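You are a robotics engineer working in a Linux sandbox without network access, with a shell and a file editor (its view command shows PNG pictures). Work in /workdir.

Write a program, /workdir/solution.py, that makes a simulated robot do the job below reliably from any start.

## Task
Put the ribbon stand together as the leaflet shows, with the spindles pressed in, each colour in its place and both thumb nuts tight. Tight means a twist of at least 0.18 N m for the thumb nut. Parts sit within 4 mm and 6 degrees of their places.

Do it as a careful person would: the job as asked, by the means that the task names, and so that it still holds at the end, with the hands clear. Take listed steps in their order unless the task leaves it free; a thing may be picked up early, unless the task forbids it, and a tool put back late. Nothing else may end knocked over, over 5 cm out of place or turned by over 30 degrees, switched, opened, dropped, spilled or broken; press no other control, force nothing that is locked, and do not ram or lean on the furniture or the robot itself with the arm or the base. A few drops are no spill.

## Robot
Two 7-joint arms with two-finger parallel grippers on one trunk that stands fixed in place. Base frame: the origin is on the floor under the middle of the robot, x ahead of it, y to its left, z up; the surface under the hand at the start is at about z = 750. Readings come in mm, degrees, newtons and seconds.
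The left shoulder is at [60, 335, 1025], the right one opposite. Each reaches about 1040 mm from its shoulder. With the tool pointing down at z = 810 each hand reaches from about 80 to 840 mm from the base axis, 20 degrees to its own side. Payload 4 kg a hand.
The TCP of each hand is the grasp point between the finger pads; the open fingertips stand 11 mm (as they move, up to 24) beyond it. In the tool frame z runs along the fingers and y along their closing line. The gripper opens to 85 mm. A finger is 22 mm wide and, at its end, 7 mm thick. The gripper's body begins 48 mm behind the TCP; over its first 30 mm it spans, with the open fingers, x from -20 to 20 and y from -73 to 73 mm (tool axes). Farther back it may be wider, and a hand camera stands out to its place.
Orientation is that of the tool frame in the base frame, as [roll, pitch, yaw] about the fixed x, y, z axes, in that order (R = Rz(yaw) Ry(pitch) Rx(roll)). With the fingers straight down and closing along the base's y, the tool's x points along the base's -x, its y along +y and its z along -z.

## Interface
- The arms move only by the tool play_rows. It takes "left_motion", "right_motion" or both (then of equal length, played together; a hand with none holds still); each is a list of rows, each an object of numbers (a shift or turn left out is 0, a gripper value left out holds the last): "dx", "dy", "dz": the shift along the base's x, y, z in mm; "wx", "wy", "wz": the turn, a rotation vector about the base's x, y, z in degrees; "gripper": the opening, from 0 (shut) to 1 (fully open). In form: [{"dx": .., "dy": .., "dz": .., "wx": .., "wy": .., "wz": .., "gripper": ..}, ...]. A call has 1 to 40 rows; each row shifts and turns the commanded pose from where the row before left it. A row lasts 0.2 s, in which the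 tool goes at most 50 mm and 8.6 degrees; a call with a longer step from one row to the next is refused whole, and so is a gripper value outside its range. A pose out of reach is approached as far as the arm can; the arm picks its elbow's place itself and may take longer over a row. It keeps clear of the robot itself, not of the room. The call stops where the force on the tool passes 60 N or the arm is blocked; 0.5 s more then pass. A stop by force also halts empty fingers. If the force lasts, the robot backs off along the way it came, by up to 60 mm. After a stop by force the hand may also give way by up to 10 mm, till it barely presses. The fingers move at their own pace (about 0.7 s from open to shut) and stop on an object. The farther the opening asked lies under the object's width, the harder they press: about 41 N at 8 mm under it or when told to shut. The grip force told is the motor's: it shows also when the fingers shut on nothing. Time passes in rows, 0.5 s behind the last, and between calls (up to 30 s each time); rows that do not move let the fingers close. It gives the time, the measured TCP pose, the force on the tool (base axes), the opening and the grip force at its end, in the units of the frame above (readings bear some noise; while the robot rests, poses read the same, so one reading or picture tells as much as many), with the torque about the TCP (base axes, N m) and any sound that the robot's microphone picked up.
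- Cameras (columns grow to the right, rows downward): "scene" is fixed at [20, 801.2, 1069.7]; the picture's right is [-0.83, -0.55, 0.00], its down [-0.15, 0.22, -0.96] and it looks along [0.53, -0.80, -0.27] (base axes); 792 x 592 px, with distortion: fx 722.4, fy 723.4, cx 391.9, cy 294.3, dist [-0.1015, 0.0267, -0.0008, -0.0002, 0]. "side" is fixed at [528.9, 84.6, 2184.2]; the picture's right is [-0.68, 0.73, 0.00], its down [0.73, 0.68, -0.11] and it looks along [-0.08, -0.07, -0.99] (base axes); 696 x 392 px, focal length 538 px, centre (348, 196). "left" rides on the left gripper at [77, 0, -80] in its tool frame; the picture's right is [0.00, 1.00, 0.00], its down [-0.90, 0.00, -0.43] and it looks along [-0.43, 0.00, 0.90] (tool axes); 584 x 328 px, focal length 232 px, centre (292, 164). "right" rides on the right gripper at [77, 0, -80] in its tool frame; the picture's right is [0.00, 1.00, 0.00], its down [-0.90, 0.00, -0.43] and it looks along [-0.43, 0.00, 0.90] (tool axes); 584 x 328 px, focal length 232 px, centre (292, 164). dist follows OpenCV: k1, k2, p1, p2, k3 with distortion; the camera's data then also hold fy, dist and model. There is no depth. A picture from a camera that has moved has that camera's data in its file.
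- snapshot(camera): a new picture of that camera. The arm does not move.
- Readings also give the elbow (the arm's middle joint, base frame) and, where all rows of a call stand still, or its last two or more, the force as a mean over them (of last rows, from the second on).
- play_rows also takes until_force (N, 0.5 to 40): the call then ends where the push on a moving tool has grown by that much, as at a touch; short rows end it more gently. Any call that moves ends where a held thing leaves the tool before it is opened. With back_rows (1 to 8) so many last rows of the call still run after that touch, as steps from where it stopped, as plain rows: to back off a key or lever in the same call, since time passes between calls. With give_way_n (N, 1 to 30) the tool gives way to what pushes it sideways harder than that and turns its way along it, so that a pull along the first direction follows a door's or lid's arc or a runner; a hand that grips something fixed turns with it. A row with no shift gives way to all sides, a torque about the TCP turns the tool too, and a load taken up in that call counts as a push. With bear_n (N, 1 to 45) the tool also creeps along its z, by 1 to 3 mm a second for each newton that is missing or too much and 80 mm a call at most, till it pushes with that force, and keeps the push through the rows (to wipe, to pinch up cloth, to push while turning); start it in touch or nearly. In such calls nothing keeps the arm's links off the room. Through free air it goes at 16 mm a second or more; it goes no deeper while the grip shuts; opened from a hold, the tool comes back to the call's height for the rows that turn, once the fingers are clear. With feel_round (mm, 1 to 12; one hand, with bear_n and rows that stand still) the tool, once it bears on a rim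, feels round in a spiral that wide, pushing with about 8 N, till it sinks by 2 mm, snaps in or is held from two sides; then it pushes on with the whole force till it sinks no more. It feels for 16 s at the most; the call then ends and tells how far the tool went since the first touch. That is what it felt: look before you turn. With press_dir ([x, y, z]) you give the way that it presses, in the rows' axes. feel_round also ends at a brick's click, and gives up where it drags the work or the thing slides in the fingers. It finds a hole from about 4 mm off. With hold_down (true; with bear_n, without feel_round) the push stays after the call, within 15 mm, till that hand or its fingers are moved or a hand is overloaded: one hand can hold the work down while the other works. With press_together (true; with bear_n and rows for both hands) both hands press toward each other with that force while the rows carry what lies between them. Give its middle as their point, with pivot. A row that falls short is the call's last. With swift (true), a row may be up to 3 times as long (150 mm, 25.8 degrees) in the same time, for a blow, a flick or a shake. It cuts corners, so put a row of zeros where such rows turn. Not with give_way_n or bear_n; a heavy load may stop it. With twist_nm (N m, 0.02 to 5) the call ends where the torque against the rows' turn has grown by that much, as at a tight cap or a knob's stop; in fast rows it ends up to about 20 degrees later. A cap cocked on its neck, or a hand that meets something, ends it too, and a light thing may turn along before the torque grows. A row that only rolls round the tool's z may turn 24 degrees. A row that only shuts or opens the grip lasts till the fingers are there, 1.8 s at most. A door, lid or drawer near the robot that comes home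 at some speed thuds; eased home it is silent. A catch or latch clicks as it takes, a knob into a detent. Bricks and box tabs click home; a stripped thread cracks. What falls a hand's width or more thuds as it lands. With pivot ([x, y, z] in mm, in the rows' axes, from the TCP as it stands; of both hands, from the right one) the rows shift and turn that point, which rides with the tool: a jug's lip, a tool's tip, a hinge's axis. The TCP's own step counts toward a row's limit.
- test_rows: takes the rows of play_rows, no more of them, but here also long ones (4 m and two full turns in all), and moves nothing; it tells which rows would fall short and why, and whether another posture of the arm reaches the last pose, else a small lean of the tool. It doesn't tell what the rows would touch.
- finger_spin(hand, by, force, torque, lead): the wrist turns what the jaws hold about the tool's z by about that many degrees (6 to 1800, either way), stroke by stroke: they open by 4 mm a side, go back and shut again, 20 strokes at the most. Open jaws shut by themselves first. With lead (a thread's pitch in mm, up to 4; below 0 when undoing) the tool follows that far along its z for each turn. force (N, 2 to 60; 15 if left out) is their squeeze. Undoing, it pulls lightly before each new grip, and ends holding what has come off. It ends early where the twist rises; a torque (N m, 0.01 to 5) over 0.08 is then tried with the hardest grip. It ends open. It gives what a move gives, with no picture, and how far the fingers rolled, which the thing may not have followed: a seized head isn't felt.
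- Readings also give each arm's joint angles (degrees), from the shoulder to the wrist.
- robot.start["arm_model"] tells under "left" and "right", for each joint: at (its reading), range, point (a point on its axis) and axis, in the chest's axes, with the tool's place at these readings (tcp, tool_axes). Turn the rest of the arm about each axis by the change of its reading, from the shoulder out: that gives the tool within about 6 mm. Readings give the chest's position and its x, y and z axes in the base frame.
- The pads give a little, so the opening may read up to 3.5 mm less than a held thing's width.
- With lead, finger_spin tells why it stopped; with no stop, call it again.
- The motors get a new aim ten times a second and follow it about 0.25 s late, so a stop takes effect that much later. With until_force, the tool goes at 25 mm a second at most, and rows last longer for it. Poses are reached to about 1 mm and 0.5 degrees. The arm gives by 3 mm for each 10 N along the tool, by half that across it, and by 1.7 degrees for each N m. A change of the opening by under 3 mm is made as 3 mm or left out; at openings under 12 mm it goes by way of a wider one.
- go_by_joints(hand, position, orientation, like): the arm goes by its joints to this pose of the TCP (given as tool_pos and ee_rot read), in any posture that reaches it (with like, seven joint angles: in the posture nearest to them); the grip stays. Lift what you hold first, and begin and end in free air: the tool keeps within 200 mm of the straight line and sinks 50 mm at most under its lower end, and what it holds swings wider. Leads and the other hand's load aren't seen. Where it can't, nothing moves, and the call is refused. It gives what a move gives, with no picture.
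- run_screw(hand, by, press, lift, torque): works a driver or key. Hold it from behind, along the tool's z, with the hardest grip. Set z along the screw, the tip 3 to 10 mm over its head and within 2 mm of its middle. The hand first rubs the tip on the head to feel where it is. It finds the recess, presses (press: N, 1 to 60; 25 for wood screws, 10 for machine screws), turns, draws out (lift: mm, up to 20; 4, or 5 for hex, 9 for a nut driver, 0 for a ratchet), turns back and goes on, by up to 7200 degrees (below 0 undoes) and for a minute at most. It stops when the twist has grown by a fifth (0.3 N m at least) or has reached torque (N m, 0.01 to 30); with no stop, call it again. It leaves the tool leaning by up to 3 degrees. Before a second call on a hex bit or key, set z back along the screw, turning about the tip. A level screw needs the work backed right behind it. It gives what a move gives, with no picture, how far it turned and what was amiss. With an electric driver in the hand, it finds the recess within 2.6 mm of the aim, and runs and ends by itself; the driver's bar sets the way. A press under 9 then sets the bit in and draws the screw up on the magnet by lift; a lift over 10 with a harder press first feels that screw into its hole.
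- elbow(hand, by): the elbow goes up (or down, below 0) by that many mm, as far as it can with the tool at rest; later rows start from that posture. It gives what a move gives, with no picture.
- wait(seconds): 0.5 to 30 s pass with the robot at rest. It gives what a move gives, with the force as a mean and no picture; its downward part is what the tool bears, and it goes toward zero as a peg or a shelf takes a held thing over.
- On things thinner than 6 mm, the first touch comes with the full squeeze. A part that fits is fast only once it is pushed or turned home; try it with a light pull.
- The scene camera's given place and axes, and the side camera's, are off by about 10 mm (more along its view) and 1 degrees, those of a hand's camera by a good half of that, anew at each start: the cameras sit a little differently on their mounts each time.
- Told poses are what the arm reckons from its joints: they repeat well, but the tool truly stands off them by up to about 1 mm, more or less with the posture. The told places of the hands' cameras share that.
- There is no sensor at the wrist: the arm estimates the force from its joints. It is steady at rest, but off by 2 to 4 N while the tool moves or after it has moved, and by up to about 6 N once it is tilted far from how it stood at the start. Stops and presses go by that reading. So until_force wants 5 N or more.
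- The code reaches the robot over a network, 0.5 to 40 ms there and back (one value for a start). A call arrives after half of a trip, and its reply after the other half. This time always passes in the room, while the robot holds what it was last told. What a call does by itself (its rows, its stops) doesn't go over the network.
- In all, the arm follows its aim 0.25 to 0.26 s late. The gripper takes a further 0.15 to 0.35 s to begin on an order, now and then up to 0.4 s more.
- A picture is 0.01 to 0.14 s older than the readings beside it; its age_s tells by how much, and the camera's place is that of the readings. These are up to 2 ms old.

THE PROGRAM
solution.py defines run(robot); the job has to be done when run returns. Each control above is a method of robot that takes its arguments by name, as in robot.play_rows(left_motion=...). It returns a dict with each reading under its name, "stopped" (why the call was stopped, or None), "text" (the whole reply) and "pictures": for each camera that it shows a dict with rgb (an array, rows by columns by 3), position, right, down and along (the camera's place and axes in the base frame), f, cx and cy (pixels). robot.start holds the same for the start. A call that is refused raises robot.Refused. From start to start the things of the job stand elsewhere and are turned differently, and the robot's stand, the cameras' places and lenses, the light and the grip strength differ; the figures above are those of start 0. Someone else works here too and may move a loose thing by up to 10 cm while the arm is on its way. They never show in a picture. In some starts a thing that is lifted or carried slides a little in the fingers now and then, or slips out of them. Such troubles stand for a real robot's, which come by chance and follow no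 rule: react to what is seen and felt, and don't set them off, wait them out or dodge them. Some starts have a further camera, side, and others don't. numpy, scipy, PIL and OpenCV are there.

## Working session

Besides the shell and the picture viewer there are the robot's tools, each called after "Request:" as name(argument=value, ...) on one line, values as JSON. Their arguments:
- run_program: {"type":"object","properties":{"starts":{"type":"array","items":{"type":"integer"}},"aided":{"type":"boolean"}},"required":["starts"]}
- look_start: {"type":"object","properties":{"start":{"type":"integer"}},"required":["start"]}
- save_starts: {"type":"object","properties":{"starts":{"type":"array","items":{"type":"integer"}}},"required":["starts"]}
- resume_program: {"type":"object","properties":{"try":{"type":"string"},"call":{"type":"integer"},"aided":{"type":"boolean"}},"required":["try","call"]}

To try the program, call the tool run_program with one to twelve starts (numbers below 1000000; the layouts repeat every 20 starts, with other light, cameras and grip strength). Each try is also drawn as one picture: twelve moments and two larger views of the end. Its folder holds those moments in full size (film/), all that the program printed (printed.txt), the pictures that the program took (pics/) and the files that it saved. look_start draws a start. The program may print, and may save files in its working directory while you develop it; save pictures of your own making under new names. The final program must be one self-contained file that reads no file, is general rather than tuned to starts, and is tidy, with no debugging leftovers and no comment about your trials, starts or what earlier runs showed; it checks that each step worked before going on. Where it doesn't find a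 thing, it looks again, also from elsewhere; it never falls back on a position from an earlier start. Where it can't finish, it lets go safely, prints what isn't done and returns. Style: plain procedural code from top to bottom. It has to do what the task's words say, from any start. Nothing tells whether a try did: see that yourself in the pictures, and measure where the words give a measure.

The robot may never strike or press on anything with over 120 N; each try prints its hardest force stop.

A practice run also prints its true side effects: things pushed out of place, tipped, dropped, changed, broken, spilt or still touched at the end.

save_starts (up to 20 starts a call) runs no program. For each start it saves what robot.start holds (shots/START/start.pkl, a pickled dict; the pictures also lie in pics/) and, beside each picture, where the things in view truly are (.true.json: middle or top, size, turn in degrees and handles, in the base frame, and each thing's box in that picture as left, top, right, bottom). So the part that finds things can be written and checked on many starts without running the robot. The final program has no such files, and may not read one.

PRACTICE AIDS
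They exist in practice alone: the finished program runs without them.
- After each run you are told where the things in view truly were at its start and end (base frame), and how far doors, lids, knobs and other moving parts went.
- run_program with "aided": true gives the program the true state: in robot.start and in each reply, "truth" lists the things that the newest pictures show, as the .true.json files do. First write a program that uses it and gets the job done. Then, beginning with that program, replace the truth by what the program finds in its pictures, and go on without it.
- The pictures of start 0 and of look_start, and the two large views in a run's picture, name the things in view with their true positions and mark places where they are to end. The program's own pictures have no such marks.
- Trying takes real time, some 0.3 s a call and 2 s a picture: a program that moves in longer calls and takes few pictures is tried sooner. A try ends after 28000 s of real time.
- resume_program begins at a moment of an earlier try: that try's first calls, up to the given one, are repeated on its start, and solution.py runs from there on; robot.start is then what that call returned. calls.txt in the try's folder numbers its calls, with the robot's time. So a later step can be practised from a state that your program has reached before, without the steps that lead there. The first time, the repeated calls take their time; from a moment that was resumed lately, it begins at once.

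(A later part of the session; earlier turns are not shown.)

Request:
run_program(starts=[171,172,173,175,176,177,178,179,180,181,184,185])

```text
start 171: the program ran to its end; ended at 1249 s after 699 calls; force stops 0; side effects: none; picture: runs/028_start171/film.png
truly, at the start (base frame, mm): ribbon stand base middle [678.0, 13.0, 818.0], turned -177.0 degrees; white ribbon spool middle [562.0, 359.0, 775.0], turned -90.0 degrees; red ribbon spool middle [480.0, -403.0, 764.0], turned -90.0 degrees; pink ribbon spool middle [480.0, 403.0, 764.0], turned -90.0 degrees; yellow ribbon spool middle [562.0, -359.0, 768.0], turned -90.0 degrees; green ribbon spool middle [480.0, 227.0, 768.0], turned -90.0 degrees; purple ribbon spool middle [480.0, -227.0, 768.0], turned -90.0 degrees; black ribbon spool middle [480.0, 315.0, 764.0], turned -90.0 degrees; orange ribbon spool middle [562.0, -271.0, 764.0], turned -90.0 degrees; blue ribbon spool middle [480.0, -315.0, 764.0], turned -90.0 degrees; brown ribbon spool middle [562.0, 271.0, 764.0], turned -90.0 degrees; ribbon guide middle [638.0, -315.0, 774.0], turned -90.0 degrees; top bar middle [461.0, 5.0, 756.0], turned -91.0 degrees; spindle middle [630.0, 405.0, 813.0], turned -90.0 degrees; spindle middle [630.0, 350.0, 813.0], turned -90.0 degrees; spindle middle [630.0, 295.0, 813.0], turned -90.0 degrees
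truly, at the end (base frame, mm): ribbon stand base middle [678.0, 14.0, 818.0], turned -177.0 degrees; white ribbon spool middle [760.0, 0.0, 795.0], turned -99.0 degrees; red ribbon spool middle [761.0, 0.0, 827.0], turned -88.0 degrees; pink ribbon spool middle [762.0, 0.0, 848.0], turned -88.0 degrees; yellow ribbon spool middle [679.0, -4.0, 788.0], turned -83.0 degrees; green ribbon spool middle [679.0, -4.0, 816.0], turned -81.0 degrees; purple ribbon spool middle [679.0, -4.0, 844.0], turned -98.0 degrees; black ribbon spool middle [597.0, -8.0, 785.0], turned -89.0 degrees; orange ribbon spool middle [597.0, -8.0, 806.0], turned -90.0 degrees; blue ribbon spool middle [597.0, -8.0, 827.0], turned -83.0 degrees; brown ribbon spool middle [596.0, -8.0, 848.0], turned -92.0 degrees; ribbon guide middle [676.0, 56.0, 791.0], turned -177.0 degrees; top bar middle [678.0, -3.0, 871.0], turned -177.0 degrees; spindle middle [597.0, -8.0, 817.0], turned -92.0 degrees; spindle middle [761.0, 0.0, 817.0], turned -42.0 degrees; spindle middle [679.0, -4.0, 817.0], turned -91.0 degrees
The ribbon stand is put together.

start 172: the program ran to its end; ended at 1080 s after 594 calls; force stops 0; side effects: none; picture: runs/028_start172/film.png
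truly, at the start (base frame, mm): ribbon stand base middle [665.0, 150.0, 818.0], turned -90.0 degrees; white ribbon spool middle [612.0, 509.0, 775.0], turned -90.0 degrees; red ribbon spool middle [525.0, -261.0, 764.0], turned -90.0 degrees; pink ribbon spool middle [530.0, 553.0, 764.0], turned -90.0 degrees; yellow ribbon spool middle [603.0, -251.0, 768.0], turned -11.0 degrees; green ribbon spool middle [530.0, 377.0, 768.0], turned -90.0 degrees; purple ribbon spool middle [525.0, -85.0, 768.0], turned -90.0 degrees; black ribbon spool middle [539.0, 481.0, 764.0], turned -87.0 degrees; orange ribbon spool middle [607.0, -129.0, 764.0], turned -90.0 degrees; blue ribbon spool middle [525.0, -173.0, 764.0], turned -90.0 degrees; brown ribbon spool middle [612.0, 421.0, 764.0], turned -90.0 degrees; ribbon guide middle [683.0, -173.0, 774.0], turned -90.0 degrees; top bar middle [519.0, 137.0, 756.0], turned -91.0 degrees; spindle middle [680.0, 555.0, 813.0], turned -90.0 degrees; spindle middle [680.0, 500.0, 813.0], turned -90.0 degrees; spindle middle [680.0, 445.0, 813.0], turned -90.0 degrees
truly, at the end (base frame, mm): ribbon stand base middle [665.0, 150.0, 818.0], turned -90.0 degrees; white ribbon spool middle [683.0, 232.0, 795.0], turned -124.0 degrees; red ribbon spool middle [683.0, 233.0, 827.0], turned -118.0 degrees; pink ribbon spool middle [683.0, 233.0, 848.0], turned -117.0 degrees; yellow ribbon spool middle [682.0, 150.0, 788.0], turned -15.0 degrees; green ribbon spool middle [683.0, 151.0, 816.0], turned -96.0 degrees; purple ribbon spool middle [682.0, 150.0, 844.0], turned -92.0 degrees; black ribbon spool middle [682.0, 69.0, 785.0], turned -99.0 degrees; orange ribbon spool middle [682.0, 68.0, 806.0], turned -92.0 degrees;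 blue ribbon spool middle [682.0, 68.0, 827.0], turned -90.0 degrees; brown ribbon spool middle [682.0, 68.0, 848.0], turned -106.0 degrees; ribbon guide middle [623.0, 150.0, 791.0], turned -90.0 degrees; top bar middle [682.0, 150.0, 871.0], turned -90.0 degrees; spindle middle [682.0, 68.0, 817.0], turned -110.0 degrees; spindle middle [683.0, 232.0, 817.0], turned -90.0 degrees; spindle middle [683.0, 150.0, 817.0], turned -93.0 degrees
The ribbon stand is put together.

start 173: the program ran to its end; ended at 1156 s after 647 calls; force stops 0; side effects: none; picture: runs/028_start173/film.png
truly, at the start (base frame, mm): ribbon stand base middle [685.0, 37.0, 818.0], turned 168.0 degrees; white ribbon spool middle [562.0, 409.0, 775.0], turned -90.0 degrees; red ribbon spool middle [480.0, -353.0, 764.0], turned -90.0 degrees; pink ribbon spool middle [480.0, 453.0, 764.0], turned -90.0 degrees; yellow ribbon spool middle [560.0, -351.0, 768.0], turned 113.0 degrees; green ribbon spool middle [480.0, 277.0, 768.0], turned -90.0 degrees; purple ribbon spool middle [480.0, -177.0, 768.0], turned -90.0 degrees; black ribbon spool middle [480.0, 365.0, 764.0], turned -90.0 degrees; orange ribbon spool middle [562.0, -221.0, 764.0], turned -90.0 degrees; blue ribbon spool middle [480.0, -265.0, 764.0], turned -90.0 degrees; brown ribbon spool middle [562.0, 321.0, 764.0], turned -90.0 degrees; ribbon guide middle [638.0, -265.0, 774.0], turned -90.0 degrees; top bar middle [463.0, 34.0, 756.0], turned -89.0 degrees; spindle middle [630.0, 455.0, 813.0], turned -90.0 degrees; spindle middle [630.0, 400.0, 813.0], turned -90.0 degrees; spindle middle [630.0, 345.0, 813.0], turned -90.0 degrees
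truly, at the end (base frame, mm): ribbon stand base middle [684.0, 35.0, 818.0], turned 168.0 degrees; white ribbon spool middle [760.0, 0.0, 795.0], turned -109.0 degrees; red ribbon spool middle [761.0, 0.0, 827.0], turned -87.0 degrees; pink ribbon spool middle [760.0, 0.0, 848.0], turned -83.0 degrees; yellow ribbon spool middle [680.0, 17.0, 788.0], turned 112.0 degrees; green ribbon spool middle [681.0, 18.0, 816.0], turned -94.0 degrees; purple ribbon spool middle [680.0, 18.0, 844.0], turned -91.0 degrees; black ribbon spool middle [600.0, 35.0, 785.0], turned -98.0 degrees; orange ribbon spool middle [600.0, 35.0, 806.0], turned -92.0 degrees; blue ribbon spool middle [600.0, 34.0, 827.0], turned -90.0 degrees; brown ribbon spool middle [600.0, 35.0, 848.0], turned -95.0 degrees; ribbon guide middle [693.0, 76.0, 791.0], turned 168.0 degrees; top bar middle [680.0, 18.0, 871.0], turned -12.0 degrees; spindle middle [600.0, 35.0, 817.0], turned -91.0 degrees; spindle middle [681.0, 17.0, 817.0], turned -99.0 degrees; spindle middle [761.0, 0.0, 817.0], turned -125.0 degrees
The ribbon stand is put together.

start 175: the program ran to its end; ended at 2629 s after 804 calls; force stops 0; side effects: none; picture: runs/028_start175/film.png
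truly, at the start (base frame, mm): ribbon stand base middle [615.0, 0.0, 818.0], turned -90.0 degrees; white ribbon spool middle [566.0, 360.0, 775.0], turned -92.0 degrees; red ribbon spool middle [480.0, -403.0, 764.0], turned -90.0 degrees; pink ribbon spool middle [486.0, 407.0, 764.0], turned -92.0 degrees; yellow ribbon spool middle [573.0, -366.0, 768.0], turned 71.0 degrees; green ribbon spool middle [479.0, 232.0, 768.0], turned -92.0 degrees; purple ribbon spool middle [480.0, -227.0, 768.0], turned -90.0 degrees; black ribbon spool middle [482.0, 319.0, 764.0], turned -92.0 degrees; orange ribbon spool middle [562.0, -271.0, 764.0], turned -90.0 degrees; blue ribbon spool middle [480.0, -315.0, 764.0], turned -90.0 degrees; brown ribbon spool middle [562.0, 272.0, 764.0], turned -92.0 degrees; ribbon guide middle [638.0, -315.0, 774.0], turned -90.0 degrees; top bar middle [457.0, 8.0, 756.0], turned 81.0 degrees; spindle middle [636.0, 403.0, 813.0], turned -92.0 degrees; spindle middle [634.0, 348.0, 813.0], turned -92.0 degrees; spindle middle [631.0, 293.0, 813.0], turned -92.0 degrees
truly, at the end (base frame, mm): ribbon stand base middle [615.0, 0.0, 818.0], turned -90.0 degrees; white ribbon spool middle [634.0, 81.0, 795.0], turned -116.0 degrees; red ribbon spool middle [634.0, 82.0, 827.0], turned -69.0 degrees; pink ribbon spool middle [634.0, 81.0, 848.0], turned -69.0 degrees; yellow ribbon spool middle [632.0, 0.0, 788.0], turned 74.0 degrees; green ribbon spool middle [634.0, -1.0, 816.0], turned -92.0 degrees; purple ribbon spool middle [633.0, -1.0, 844.0], turned -100.0 degrees; black ribbon spool middle [634.0, -83.0, 785.0], turned -102.0 degrees; orange ribbon spool middle [633.0, -83.0, 806.0], turned -83.0 degrees; blue ribbon spool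 middle [632.0, -83.0, 827.0], turned -77.0 degrees; brown ribbon spool middle [634.0, -83.0, 848.0], turned -129.0 degrees; ribbon guide middle [573.0, -1.0, 791.0], turned -90.0 degrees; top bar middle [633.0, -1.0, 871.0], turned 90.0 degrees; spindle middle [633.0, 0.0, 817.0], turned -97.0 degrees; spindle middle [633.0, 82.0, 817.0], turned -101.0 degrees; spindle middle [633.0, -82.0, 817.0], turned -91.0 degrees
The ribbon stand is put together.

start 176: the program ran to its end; ended at 1104 s after 594 calls; force stops 0; side effects: none; picture: runs/028_start176/film.png
truly, at the start (base frame, mm): ribbon stand base middle [665.0, 100.0, 818.0], turned -90.0 degrees; white ribbon spool middle [612.0, 459.0, 775.0], turned -90.0 degrees; red ribbon spool middle [530.0, -303.0, 764.0], turned -90.0 degrees; pink ribbon spool middle [530.0, 503.0, 764.0], turned -90.0 degrees; yellow ribbon spool middle [620.0, -305.0, 768.0], turned -165.0 degrees; green ribbon spool middle [530.0, 327.0, 768.0], turned -90.0 degrees; purple ribbon spool middle [530.0, -127.0, 768.0], turned -90.0 degrees; black ribbon spool middle [530.0, 415.0, 764.0], turned -90.0 degrees; orange ribbon spool middle [612.0, -171.0, 764.0], turned -90.0 degrees; blue ribbon spool middle [530.0, -215.0, 764.0], turned -90.0 degrees; brown ribbon spool middle [612.0, 371.0, 764.0], turned -90.0 degrees; ribbon guide middle [688.0, -215.0, 774.0], turned -90.0 degrees; top bar middle [515.0, 101.0, 756.0], turned -90.0 degrees; spindle middle [680.0, 505.0, 813.0], turned -90.0 degrees; spindle middle [680.0, 450.0, 813.0], turned -90.0 degrees; spindle middle [680.0, 395.0, 813.0], turned -90.0 degrees
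truly, at the end (base frame, mm): ribbon stand base middle [665.0, 100.0, 818.0], turned -90.0 degrees; white ribbon spool middle [683.0, 182.0, 795.0], turned -126.0 degrees; red ribbon spool middle [684.0, 182.0, 827.0], turned -3.0 degrees; pink ribbon spool middle [683.0, 182.0, 848.0], turned -93.0 degrees; yellow ribbon spool middle [683.0, 100.0, 788.0], turned -139.0 degrees; green ribbon spool middle [683.0, 100.0, 816.0], turned -94.0 degrees; purple ribbon spool middle [682.0, 100.0, 844.0], turned -90.0 degrees; black ribbon spool middle [682.0, 18.0, 785.0], turned -112.0 degrees; orange ribbon spool middle [682.0, 17.0, 806.0], turned -76.0 degrees; blue ribbon spool middle [682.0, 18.0, 827.0], turned -92.0 degrees; brown ribbon spool middle [683.0, 18.0, 848.0], turned -96.0 degrees; ribbon guide middle [623.0, 100.0, 791.0], turned -90.0 degrees; top bar middle [683.0, 100.0, 871.0], turned -90.0 degrees; spindle middle [683.0, 18.0, 817.0], turned -93.0 degrees; spindle middle [683.0, 100.0, 817.0], turned -106.0 degrees; spindle middle [683.0, 182.0, 817.0], turned -93.0 degrees
The ribbon stand is put together.

start 177: the program ran to its end; ended at 1036 s after 419 calls; force stops 0; side effects: none; picture: runs/028_start177/film.png
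truly, at the start (base frame, mm): ribbon stand base middle [565.0, 100.0, 818.0], turned -90.0 degrees; white ribbon spool middle [512.0, 459.0, 775.0], turned -90.0 degrees; red ribbon spool middle [430.0, -303.0, 764.0], turned -90.0 degrees; pink ribbon spool middle [430.0, 503.0, 764.0], turned -90.0 degrees; yellow ribbon spool middle [509.0, -285.0, 768.0], turned -173.0 degrees; green ribbon spool middle [430.0, 327.0, 768.0], turned -90.0 degrees; purple ribbon spool middle [430.0, -127.0, 768.0], turned -90.0 degrees; black ribbon spool middle [430.0, 415.0, 764.0], turned -90.0 degrees; orange ribbon spool middle [512.0, -171.0, 764.0], turned -90.0 degrees; blue ribbon spool middle [430.0, -215.0, 764.0], turned -90.0 degrees; brown ribbon spool middle [512.0, 371.0, 764.0], turned -90.0 degrees; ribbon guide middle [588.0, -215.0, 774.0], turned -90.0 degrees; top bar middle [430.0, 82.0, 756.0], turned -89.0 degrees; spindle middle [580.0, 505.0, 813.0], turned -90.0 degrees; spindle middle [580.0, 450.0, 813.0], turned -90.0 degrees; spindle middle [580.0, 395.0, 813.0], turned -90.0 degrees
truly, at the end (base frame, mm): ribbon stand base middle [565.0, 100.0, 818.0], turned -90.0 degrees; white ribbon spool middle [584.0, 182.0, 795.0], turned -124.0 degrees; red ribbon spool middle [582.0, 182.0, 827.0], turned -91.0 degrees; pink ribbon spool middle [584.0, 182.0, 848.0], turned -123.0 degrees; yellow ribbon spool middle [582.0, 99.0, 788.0], turned -171.0 degrees; green ribbon spool middle [583.0, 100.0, 816.0], turned -101.0 degrees; purple ribbon spool middle [583.0, 101.0, 844.0], turned -87.0 degrees; black ribbon spool middle [583.0, 17.0, 785.0], turned -118.0 degrees; orange ribbon spool middle [583.0, 17.0, 806.0], turned -85.0 degrees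; blue ribbon spool middle [583.0, 18.0, 827.0], turned -90.0 degrees; brown ribbon spool middle [583.0, 18.0, 848.0], turned -110.0 degrees; ribbon guide middle [523.0, 99.0, 791.0], turned -90.0 degrees; top bar middle [583.0, 99.0, 871.0], turned -90.0 degrees; spindle middle [583.0, 18.0, 817.0], turned -116.0 degrees; spindle middle [583.0, 100.0, 817.0], turned -87.0 degrees; spindle middle [583.0, 182.0, 817.0], turned -89.0 degrees
The ribbon stand is put together.

start 178: the program ran to its end; ended at 1804 s after 753 calls; force stops 0; side effects: none; picture: runs/028_start178/film.png
truly, at the start (base frame, mm): ribbon stand base middle [565.0, 0.0, 818.0], turned -90.0 degrees; white ribbon spool middle [513.0, 380.0, 775.0], turned 41.0 degrees; red ribbon spool middle [430.0, -403.0, 764.0], turned -90.0 degrees; pink ribbon spool middle [430.0, 403.0, 764.0], turned -90.0 degrees; yellow ribbon spool middle [518.0, -387.0, 768.0], turned 173.0 degrees; green ribbon spool middle [430.0, 227.0, 768.0], turned -90.0 degrees; purple ribbon spool middle [430.0, -227.0, 768.0], turned -90.0 degrees; black ribbon spool middle [430.0, 315.0, 764.0], turned -90.0 degrees; orange ribbon spool middle [512.0, -271.0, 764.0], turned -90.0 degrees; blue ribbon spool middle [430.0, -315.0, 764.0], turned -90.0 degrees; brown ribbon spool middle [512.0, 271.0, 764.0], turned -90.0 degrees; ribbon guide middle [588.0, -315.0, 774.0], turned -90.0 degrees; top bar middle [431.0, -18.0, 756.0], turned -93.0 degrees; spindle middle [580.0, 405.0, 813.0], turned -90.0 degrees; spindle middle [580.0, 350.0, 813.0], turned -90.0 degrees; spindle middle [580.0, 295.0, 813.0], turned -90.0 degrees
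truly, at the end (base frame, mm): ribbon stand base middle [565.0, 0.0, 818.0], turned -90.0 degrees; white ribbon spool middle [583.0, 83.0, 795.0], turned 19.0 degrees; red ribbon spool middle [582.0, 81.0, 827.0], turned -54.0 degrees; pink ribbon spool middle [582.0, 83.0, 848.0], turned -111.0 degrees; yellow ribbon spool middle [583.0, 0.0, 788.0], turned 175.0 degrees; green ribbon spool middle [583.0, 0.0, 816.0], turned -91.0 degrees; purple ribbon spool middle [582.0, 0.0, 844.0], turned -81.0 degrees; black ribbon spool middle [583.0, -81.0, 785.0], turned -108.0 degrees; orange ribbon spool middle [582.0, -82.0, 806.0], turned -82.0 degrees; blue ribbon spool middle [582.0, -83.0, 827.0], turned -75.0 degrees; brown ribbon spool middle [582.0, -81.0, 848.0], turned -95.0 degrees; ribbon guide middle [523.0, 0.0, 791.0], turned -90.0 degrees; top bar middle [583.0, -1.0, 871.0], turned -90.0 degrees; spindle middle [583.0, -82.0, 817.0], turned -85.0 degrees; spindle middle [583.0, 0.0, 817.0], turned -47.0 degrees; spindle middle [583.0, 82.0, 817.0], turned -95.0 degrees
Not done: nut 2

start 179: the program ran to its end; ended at 1036 s after 418 calls; force stops 0; side effects: none; picture: runs/028_start179/film.png
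truly, at the start (base frame, mm): ribbon stand base middle [615.0, 150.0, 818.0], turned -90.0 degrees; white ribbon spool middle [575.0, 564.0, 775.0], turned -84.0 degrees; red ribbon spool middle [480.0, -253.0, 764.0], turned -90.0 degrees; pink ribbon spool middle [480.0, 553.0, 764.0], turned -90.0 degrees; yellow ribbon spool middle [572.0, -242.0, 768.0], turned 141.0 degrees; green ribbon spool middle [480.0, 377.0, 768.0], turned -90.0 degrees; purple ribbon spool middle [480.0, -77.0, 768.0], turned -90.0 degrees; black ribbon spool middle [480.0, 465.0, 764.0], turned -90.0 degrees; orange ribbon spool middle [562.0, -121.0, 764.0], turned -90.0 degrees; blue ribbon spool middle [480.0, -165.0, 764.0], turned -90.0 degrees; brown ribbon spool middle [562.0, 421.0, 764.0], turned -90.0 degrees; ribbon guide middle [638.0, -165.0, 774.0], turned -90.0 degrees; top bar middle [471.0, 147.0, 756.0], turned -86.0 degrees; spindle middle [630.0, 555.0, 813.0], turned -90.0 degrees; spindle middle [630.0, 500.0, 813.0], turned -90.0 degrees; spindle middle [630.0, 445.0, 813.0], turned -90.0 degrees
truly, at the end (base frame, mm): ribbon stand base middle [615.0, 150.0, 818.0], turned -90.0 degrees; white ribbon spool middle [633.0, 232.0, 795.0], turned -81.0 degrees; red ribbon spool middle [633.0, 233.0, 827.0], turned -94.0 degrees; pink ribbon spool middle [633.0, 232.0, 848.0], turned -87.0 degrees; yellow ribbon spool middle [633.0, 150.0, 788.0], turned 140.0 degrees; green ribbon spool middle [633.0, 151.0, 816.0], turned -98.0 degrees; purple ribbon spool middle [633.0, 151.0, 844.0], turned -88.0 degrees; black ribbon spool middle [633.0, 68.0, 785.0], turned -108.0 degrees; orange ribbon spool middle [633.0, 68.0, 806.0], turned -103.0 degrees; blue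 ribbon spool middle [633.0, 69.0, 827.0], turned -89.0 degrees; brown ribbon spool middle [634.0, 68.0, 848.0], turned -109.0 degrees; ribbon guide middle [573.0, 150.0, 791.0], turned -90.0 degrees; top bar middle [633.0, 150.0, 871.0], turned -90.0 degrees; spindle middle [633.0, 68.0, 817.0], turned -111.0 degrees; spindle middle [633.0, 232.0, 817.0], turned -85.0 degrees; spindle middle [633.0, 150.0, 817.0], turned -95.0 degrees
The ribbon stand is put together.

start 180: the program ran to its end; ended at 1001 s after 415 calls; force stops 0; side effects: none; picture: runs/028_start180/film.png
truly, at the start (base frame, mm): ribbon stand base middle [515.0, 0.0, 818.0], turned -90.0 degrees; white ribbon spool middle [462.0, 359.0, 775.0], turned -90.0 degrees; red ribbon spool middle [380.0, -403.0, 764.0], turned -90.0 degrees; pink ribbon spool middle [380.0, 403.0, 764.0], turned -90.0 degrees; yellow ribbon spool middle [484.0, -402.0, 768.0], turned 109.0 degrees; green ribbon spool middle [380.0, 227.0, 768.0], turned -90.0 degrees; purple ribbon spool middle [380.0, -227.0, 768.0], turned -90.0 degrees; black ribbon spool middle [380.0, 315.0, 764.0], turned -90.0 degrees; orange ribbon spool middle [462.0, -271.0, 764.0], turned -90.0 degrees; blue ribbon spool middle [380.0, -315.0, 764.0], turned -90.0 degrees; brown ribbon spool middle [462.0, 271.0, 764.0], turned -90.0 degrees; ribbon guide middle [538.0, -315.0, 774.0], turned -90.0 degrees; top bar middle [362.0, -10.0, 756.0], turned -92.0 degrees; spindle middle [530.0, 405.0, 813.0], turned -90.0 degrees; spindle middle [530.0, 350.0, 813.0], turned -90.0 degrees; spindle middle [530.0, 295.0, 813.0], turned -90.0 degrees
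truly, at the end (base frame, mm): ribbon stand base middle [515.0, 0.0, 818.0], turned -90.0 degrees; white ribbon spool middle [534.0, 82.0, 795.0], turned -114.0 degrees; red ribbon spool middle [533.0, 81.0, 827.0], turned -60.0 degrees; pink ribbon spool middle [533.0, 82.0, 848.0], turned -114.0 degrees; yellow ribbon spool middle [533.0, 0.0, 788.0], turned 114.0 degrees; green ribbon spool middle [534.0, 0.0, 816.0], turned -91.0 degrees; purple ribbon spool middle [533.0, 0.0, 844.0], turned -90.0 degrees; black ribbon spool middle [533.0, -82.0, 785.0], turned -103.0 degrees; orange ribbon spool middle [532.0, -82.0, 806.0], turned -80.0 degrees; blue ribbon spool middle [533.0, -82.0, 827.0], turned -74.0 degrees; brown ribbon spool middle [533.0, -82.0, 848.0], turned -87.0 degrees; ribbon guide middle [474.0, -1.0, 791.0], turned -90.0 degrees; top bar middle [533.0, -1.0, 871.0], turned -90.0 degrees; spindle middle [533.0, -82.0, 817.0], turned -100.0 degrees; spindle middle [533.0, 0.0, 817.0], turned -87.0 degrees; spindle middle [533.0, 82.0, 817.0], turned -89.0 degrees
The ribbon stand is put together.

start 181: the program ran to its end; ended at 1020 s after 420 calls; force stops 0; side effects: none; picture: runs/028_start181/film.png
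truly, at the start (base frame, mm): ribbon stand base middle [562.0, 48.0, 818.0], turned -164.0 degrees; white ribbon spool middle [462.0, 409.0, 775.0], turned -90.0 degrees; red ribbon spool middle [375.0, -345.0, 764.0], turned -90.0 degrees; pink ribbon spool middle [380.0, 453.0, 764.0], turned -90.0 degrees; yellow ribbon spool middle [457.0, -300.0, 768.0], turned -90.0 degrees; green ribbon spool middle [380.0, 277.0, 768.0], turned -90.0 degrees; purple ribbon spool middle [374.0, -169.0, 768.0], turned -90.0 degrees; black ribbon spool middle [380.0, 365.0, 764.0], turned -90.0 degrees; orange ribbon spool middle [456.0, -212.0, 764.0], turned -90.0 degrees; blue ribbon spool middle [375.0, -257.0, 764.0], turned -90.0 degrees; brown ribbon spool middle [462.0, 321.0, 764.0], turned -90.0 degrees; ribbon guide middle [533.0, -256.0, 774.0], turned -90.0 degrees; top bar middle [375.0, 50.0, 756.0], turned -90.0 degrees; spindle middle [530.0, 455.0, 813.0], turned -90.0 degrees; spindle middle [530.0, 400.0, 813.0], turned -90.0 degrees; spindle middle [530.0, 345.0, 813.0], turned -90.0 degrees
truly, at the end (base frame, mm): ribbon stand base middle [562.0, 48.0, 818.0], turned -164.0 degrees; white ribbon spool middle [645.0, 54.0, 795.0], turned -90.0 degrees; red ribbon spool middle [645.0, 54.0, 827.0], turned -86.0 degrees; pink ribbon spool middle [645.0, 54.0, 848.0], turned -96.0 degrees; yellow ribbon spool middle [566.0, 31.0, 788.0], turned -85.0 degrees; green ribbon spool middle [566.0, 30.0, 816.0], turned -95.0 degrees; purple ribbon spool middle [566.0, 30.0, 844.0], turned -90.0 degrees; black ribbon spool middle [488.0, 7.0, 785.0], turned -98.0 degrees; orange ribbon spool middle [488.0, 7.0, 806.0], turned -94.0 degrees; blue ribbon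 spool middle [487.0, 7.0, 827.0], turned -89.0 degrees; brown ribbon spool middle [487.0, 7.0, 848.0], turned -94.0 degrees; ribbon guide middle [550.0, 88.0, 791.0], turned -164.0 degrees; top bar middle [567.0, 31.0, 871.0], turned 17.0 degrees; spindle middle [488.0, 7.0, 817.0], turned -93.0 degrees; spindle middle [567.0, 30.0, 817.0], turned -89.0 degrees; spindle middle [646.0, 54.0, 817.0], turned -93.0 degrees
The ribbon stand is put together.

start 184: the program ran to its end; ended at 998 s after 418 calls; force stops 0; side effects: none; picture: runs/028_start184/film.png
truly, at the start (base frame, mm): ribbon stand base middle [542.0, 127.0, 818.0], turned 1.0 degrees; white ribbon spool middle [419.0, 556.0, 775.0], turned 64.0 degrees; red ribbon spool middle [330.0, -253.0, 764.0], turned -90.0 degrees; pink ribbon spool middle [339.0, 559.0, 764.0], turned -92.0 degrees; yellow ribbon spool middle [430.0, -249.0, 768.0], turned -45.0 degrees; green ribbon spool middle [332.0, 383.0, 768.0], turned -92.0 degrees; purple ribbon spool middle [330.0, -77.0, 768.0], turned -90.0 degrees; black ribbon spool middle [336.0, 471.0, 764.0], turned -92.0 degrees; orange ribbon spool middle [412.0, -121.0, 764.0], turned -90.0 degrees; blue ribbon spool middle [330.0, -165.0, 764.0], turned -90.0 degrees; brown ribbon spool middle [416.0, 424.0, 764.0], turned -92.0 degrees; ribbon guide middle [488.0, -165.0, 774.0], turned -90.0 degrees; top bar middle [321.0, 138.0, 756.0], turned -84.0 degrees; spindle middle [489.0, 555.0, 813.0], turned -92.0 degrees; spindle middle [487.0, 501.0, 813.0], turned -92.0 degrees; spindle middle [485.0, 446.0, 813.0], turned -92.0 degrees
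truly, at the end (base frame, mm): ribbon stand base middle [541.0, 127.0, 818.0], turned 1.0 degrees; white ribbon spool middle [459.0, 143.0, 795.0], turned 57.0 degrees; red ribbon spool middle [459.0, 144.0, 827.0], turned -89.0 degrees; pink ribbon spool middle [458.0, 144.0, 848.0], turned -93.0 degrees; yellow ribbon spool middle [541.0, 146.0, 788.0], turned -48.0 degrees; green ribbon spool middle [540.0, 145.0, 816.0], turned -90.0 degrees; purple ribbon spool middle [541.0, 146.0, 844.0], turned -87.0 degrees; black ribbon spool middle [623.0, 146.0, 785.0], turned -105.0 degrees; orange ribbon spool middle [623.0, 147.0, 806.0], turned -87.0 degrees; blue ribbon spool middle [623.0, 147.0, 827.0], turned -87.0 degrees; brown ribbon spool middle [622.0, 146.0, 848.0], turned -94.0 degrees; ribbon guide middle [542.0, 85.0, 791.0], turned 0.0 degrees; top bar middle [542.0, 146.0, 871.0], turned 0.0 degrees; spindle middle [623.0, 146.0, 817.0], turned -97.0 degrees; spindle middle [541.0, 145.0, 817.0], turned -111.0 degrees; spindle middle [459.0, 144.0, 817.0], turned -92.0 degrees
The ribbon stand is put together.

start 185: the program ran to its end; ended at 1018 s after 416 calls; force stops 0; side effects: none; picture: runs/028_start185/film.png
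truly, at the start (base frame, mm): ribbon stand base middle [515.0, 0.0, 818.0], turned -90.0 degrees; white ribbon spool middle [468.0, 364.0, 775.0], turned -90.0 degrees; red ribbon spool middle [380.0, -403.0, 764.0], turned -90.0 degrees; pink ribbon spool middle [386.0, 408.0, 764.0], turned -90.0 degrees; yellow ribbon spool middle [454.0, -372.0, 768.0], turned 100.0 degrees; green ribbon spool middle [386.0, 232.0, 768.0], turned -90.0 degrees; purple ribbon spool middle [380.0, -227.0, 768.0], turned -90.0 degrees; black ribbon spool middle [386.0, 320.0, 764.0], turned -90.0 degrees; orange ribbon spool middle [462.0, -271.0, 764.0], turned -90.0 degrees; blue ribbon spool middle [380.0, -315.0, 764.0], turned -90.0 degrees; brown ribbon spool middle [468.0, 276.0, 764.0], turned -90.0 degrees; ribbon guide middle [538.0, -315.0, 774.0], turned -90.0 degrees; top bar middle [362.0, -16.0, 756.0], turned -94.0 degrees; spindle middle [536.0, 410.0, 813.0], turned -90.0 degrees; spindle middle [536.0, 355.0, 813.0], turned -90.0 degrees; spindle middle [536.0, 300.0, 813.0], turned -90.0 degrees
truly, at the end (base frame, mm): ribbon stand base middle [515.0, 0.0, 818.0], turned -90.0 degrees; white ribbon spool middle [533.0, 81.0, 795.0], turned -114.0 degrees; red ribbon spool middle [532.0, 81.0, 827.0], turned -60.0 degrees; pink ribbon spool middle [532.0, 82.0, 848.0], turned -115.0 degrees; yellow ribbon spool middle [532.0, 0.0, 788.0], turned 97.0 degrees; green ribbon spool middle [532.0, -1.0, 816.0], turned -90.0 degrees; purple ribbon spool middle [532.0, 0.0, 844.0], turned -89.0 degrees; black ribbon spool middle [533.0, -82.0, 785.0], turned -103.0 degrees; orange ribbon spool middle [532.0, -83.0, 806.0], turned -80.0 degrees; blue ribbon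 spool middle [532.0, -83.0, 827.0], turned -74.0 degrees; brown ribbon spool middle [532.0, -82.0, 848.0], turned -91.0 degrees; ribbon guide middle [473.0, -1.0, 791.0], turned -90.0 degrees; top bar middle [533.0, -1.0, 871.0], turned -90.0 degrees; spindle middle [533.0, -82.0, 817.0], turned -101.0 degrees; spindle middle [533.0, 0.0, 817.0], turned -87.0 degrees; spindle middle [533.0, 82.0, 817.0], turned -90.0 degrees
The ribbon stand is put together.
```

View /workdir/runs/028_start178/film.png

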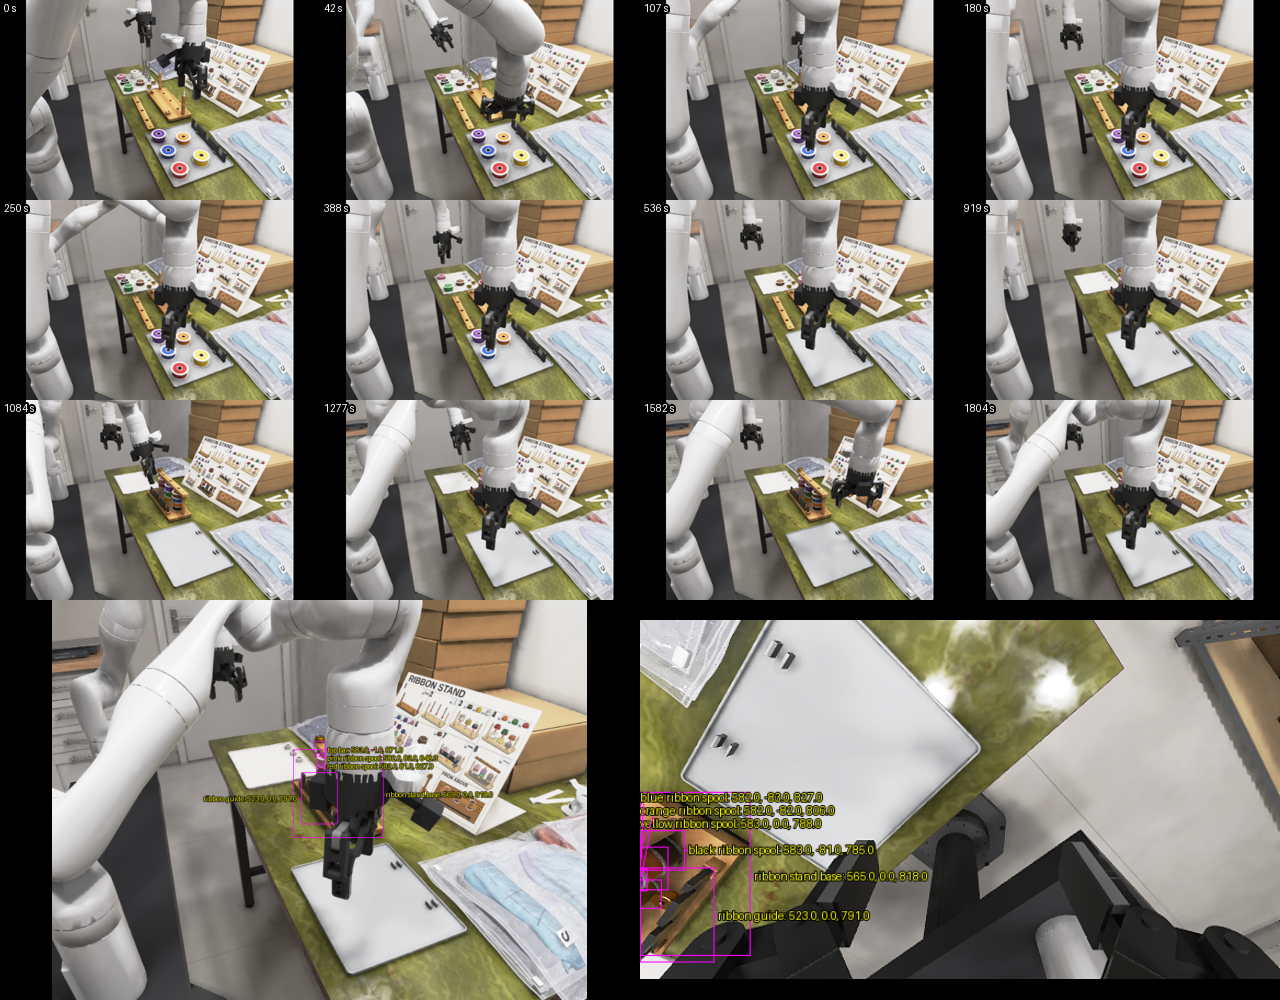

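View /workdir/runs/028_start175/film.png

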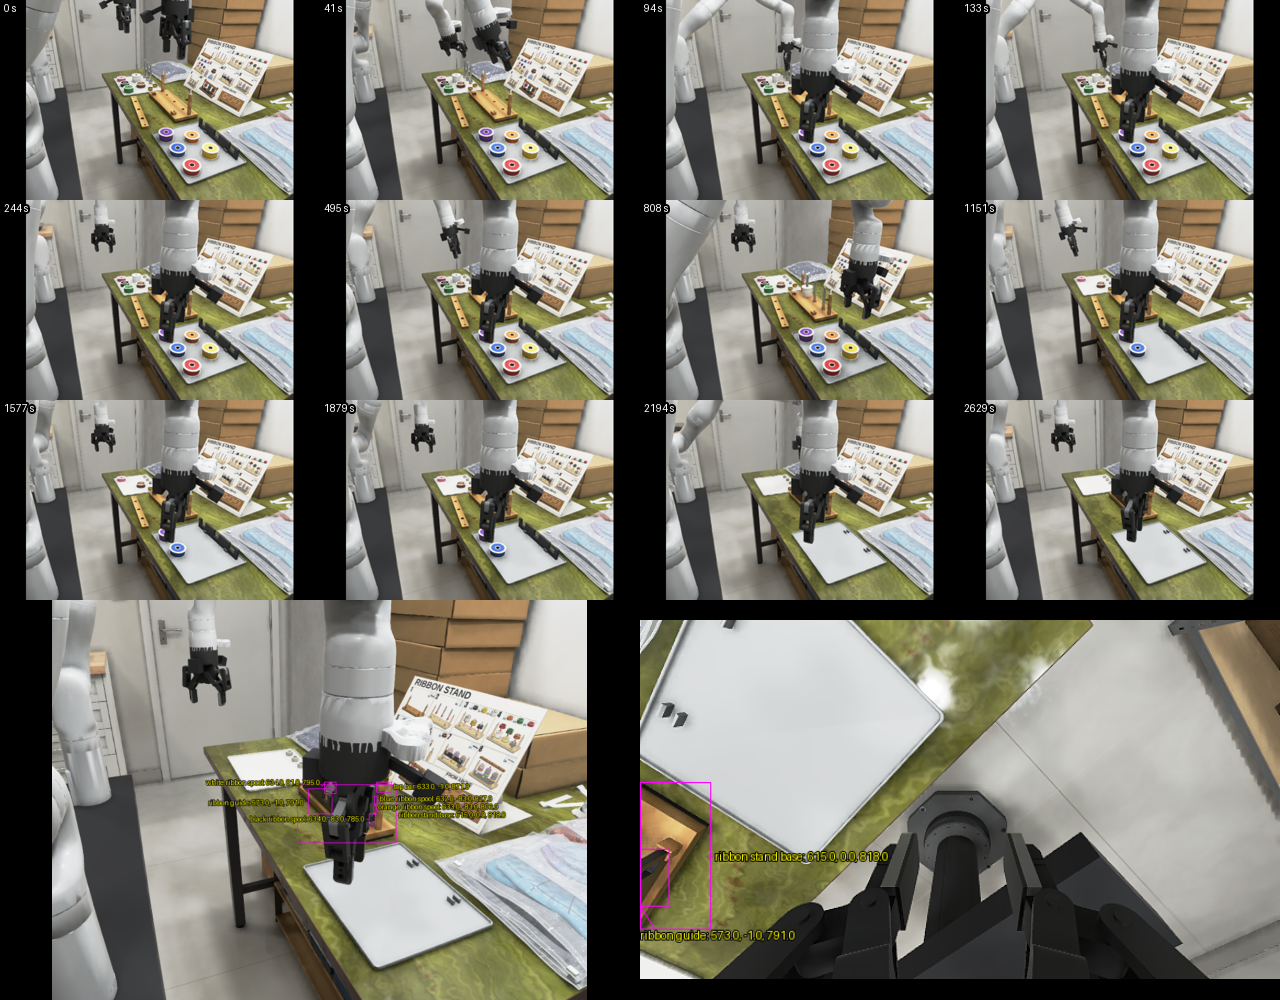

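```bash
cd /workdir && ls runs/028_start178 && head -5 runs/028_start178/calls.txt && wc -l runs/028_start178/calls.txt && ls runs/028_start178/pics | wc -l && ls runs/028_start178/pics | head; cat lg.sh ov.sh mont.py
```

```text
calls.txt
film
film.png
pics
printed.txt
solution.py
1 8.5 s go_by_joints
2 8.5 s snapshot
3 18.3 s go_by_joints
4 18.3 s snapshot
5 21.5 s play_rows
753 runs/028_start178/calls.txt
504
000_left.json
000_left.png
000_right.json
000_right.png
000_scene.json
000_scene.png
000_side.json
000_side.png
003_left.json
003_left.png
#!/bin/bash
# compact view of a log: lg.sh dir from to
sed -n "${2:-1},${3:-9999}p" $1/log.txt | sed -E 's/ el \[[^]]*\]//; s/stopped in row [0-9]+ \((left|right) hand\): /STOP /; s/the force on the tool changed.*/force/; s/array|np.float64//g; s/ +/ /g; s/\[ /[/g; s/\. / /g' | cut -c1-${W:-190}
#!/bin/bash
# overview of a log: only the capital lines and fallen finds
grep -nE "^ *[0-9.]+ ([A-Z]{3,}| fallen)|Traceback|Error" runs/$1/log.txt | grep -v SURVEY | sed -E "s/array|np.float64//g; s/'//g; s/ +/ /g; s/\[ /[/g; s/\. / /g; s/\.,/,/g; s/([0-9]\.[0-9])[0-9]+/\1/g; s/offset/off/; s/take: \(\[[^,]*,[^,]*,[^,]*, ([^,]*),([^,]*),[^)]*\)/take \1\2/; s/leave: \(\[[^,]*,[^,]*,[^,]*, ([^,]*),([^,]*),[^)]*\)/leave \1\2/; s/goal: None, //; s/(room|drop): [^,]*, //g" | cut -c1-${W:-170} | sed -n "${2:-1},${3:-999}p"
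import cv2,numpy as np
def mont(ims,cols,path,scale=1.0,labels=None):
    out=[]
    for i,a in enumerate(ims):
        a=np.ascontiguousarray(a)
        if a.dtype!=np.uint8: a=np.clip(a,0,255).astype(np.uint8)
        if a.ndim==2: a=cv2.cvtColor(a,cv2.COLOR_GRAY2RGB)
        if scale!=1: a=cv2.resize(a,None,fx=scale,fy=scale,interpolation=cv2.INTER_CUBIC if scale>1 else cv2.INTER_AREA)
        a=a.copy()
        t=str(labels[i]) if labels is not None else str(i)
        cv2.putText(a,t,(4,14),cv2.FONT_HERSHEY_SIMPLEX,0.45,(0,0,0),3); cv2.putText(a,t,(4,14),cv2.FONT_HERSHEY_SIMPLEX,0.45,(255,255,0),1)
        out.append(a)
    H=max(a.shape[0] for a in out); W=max(a.shape[1] for a in out)
    rows=(len(out)+cols-1)//cols
    M=np.zeros((rows*H,cols*W,3),np.uint8)
    for i,a in enumerate(out): M[i//cols*H:i//cols*H+a.shape[0],i%cols*W:i%cols*W+a.shape[1]]=a
    cv2.imwrite(path,M[...,::-1])
```

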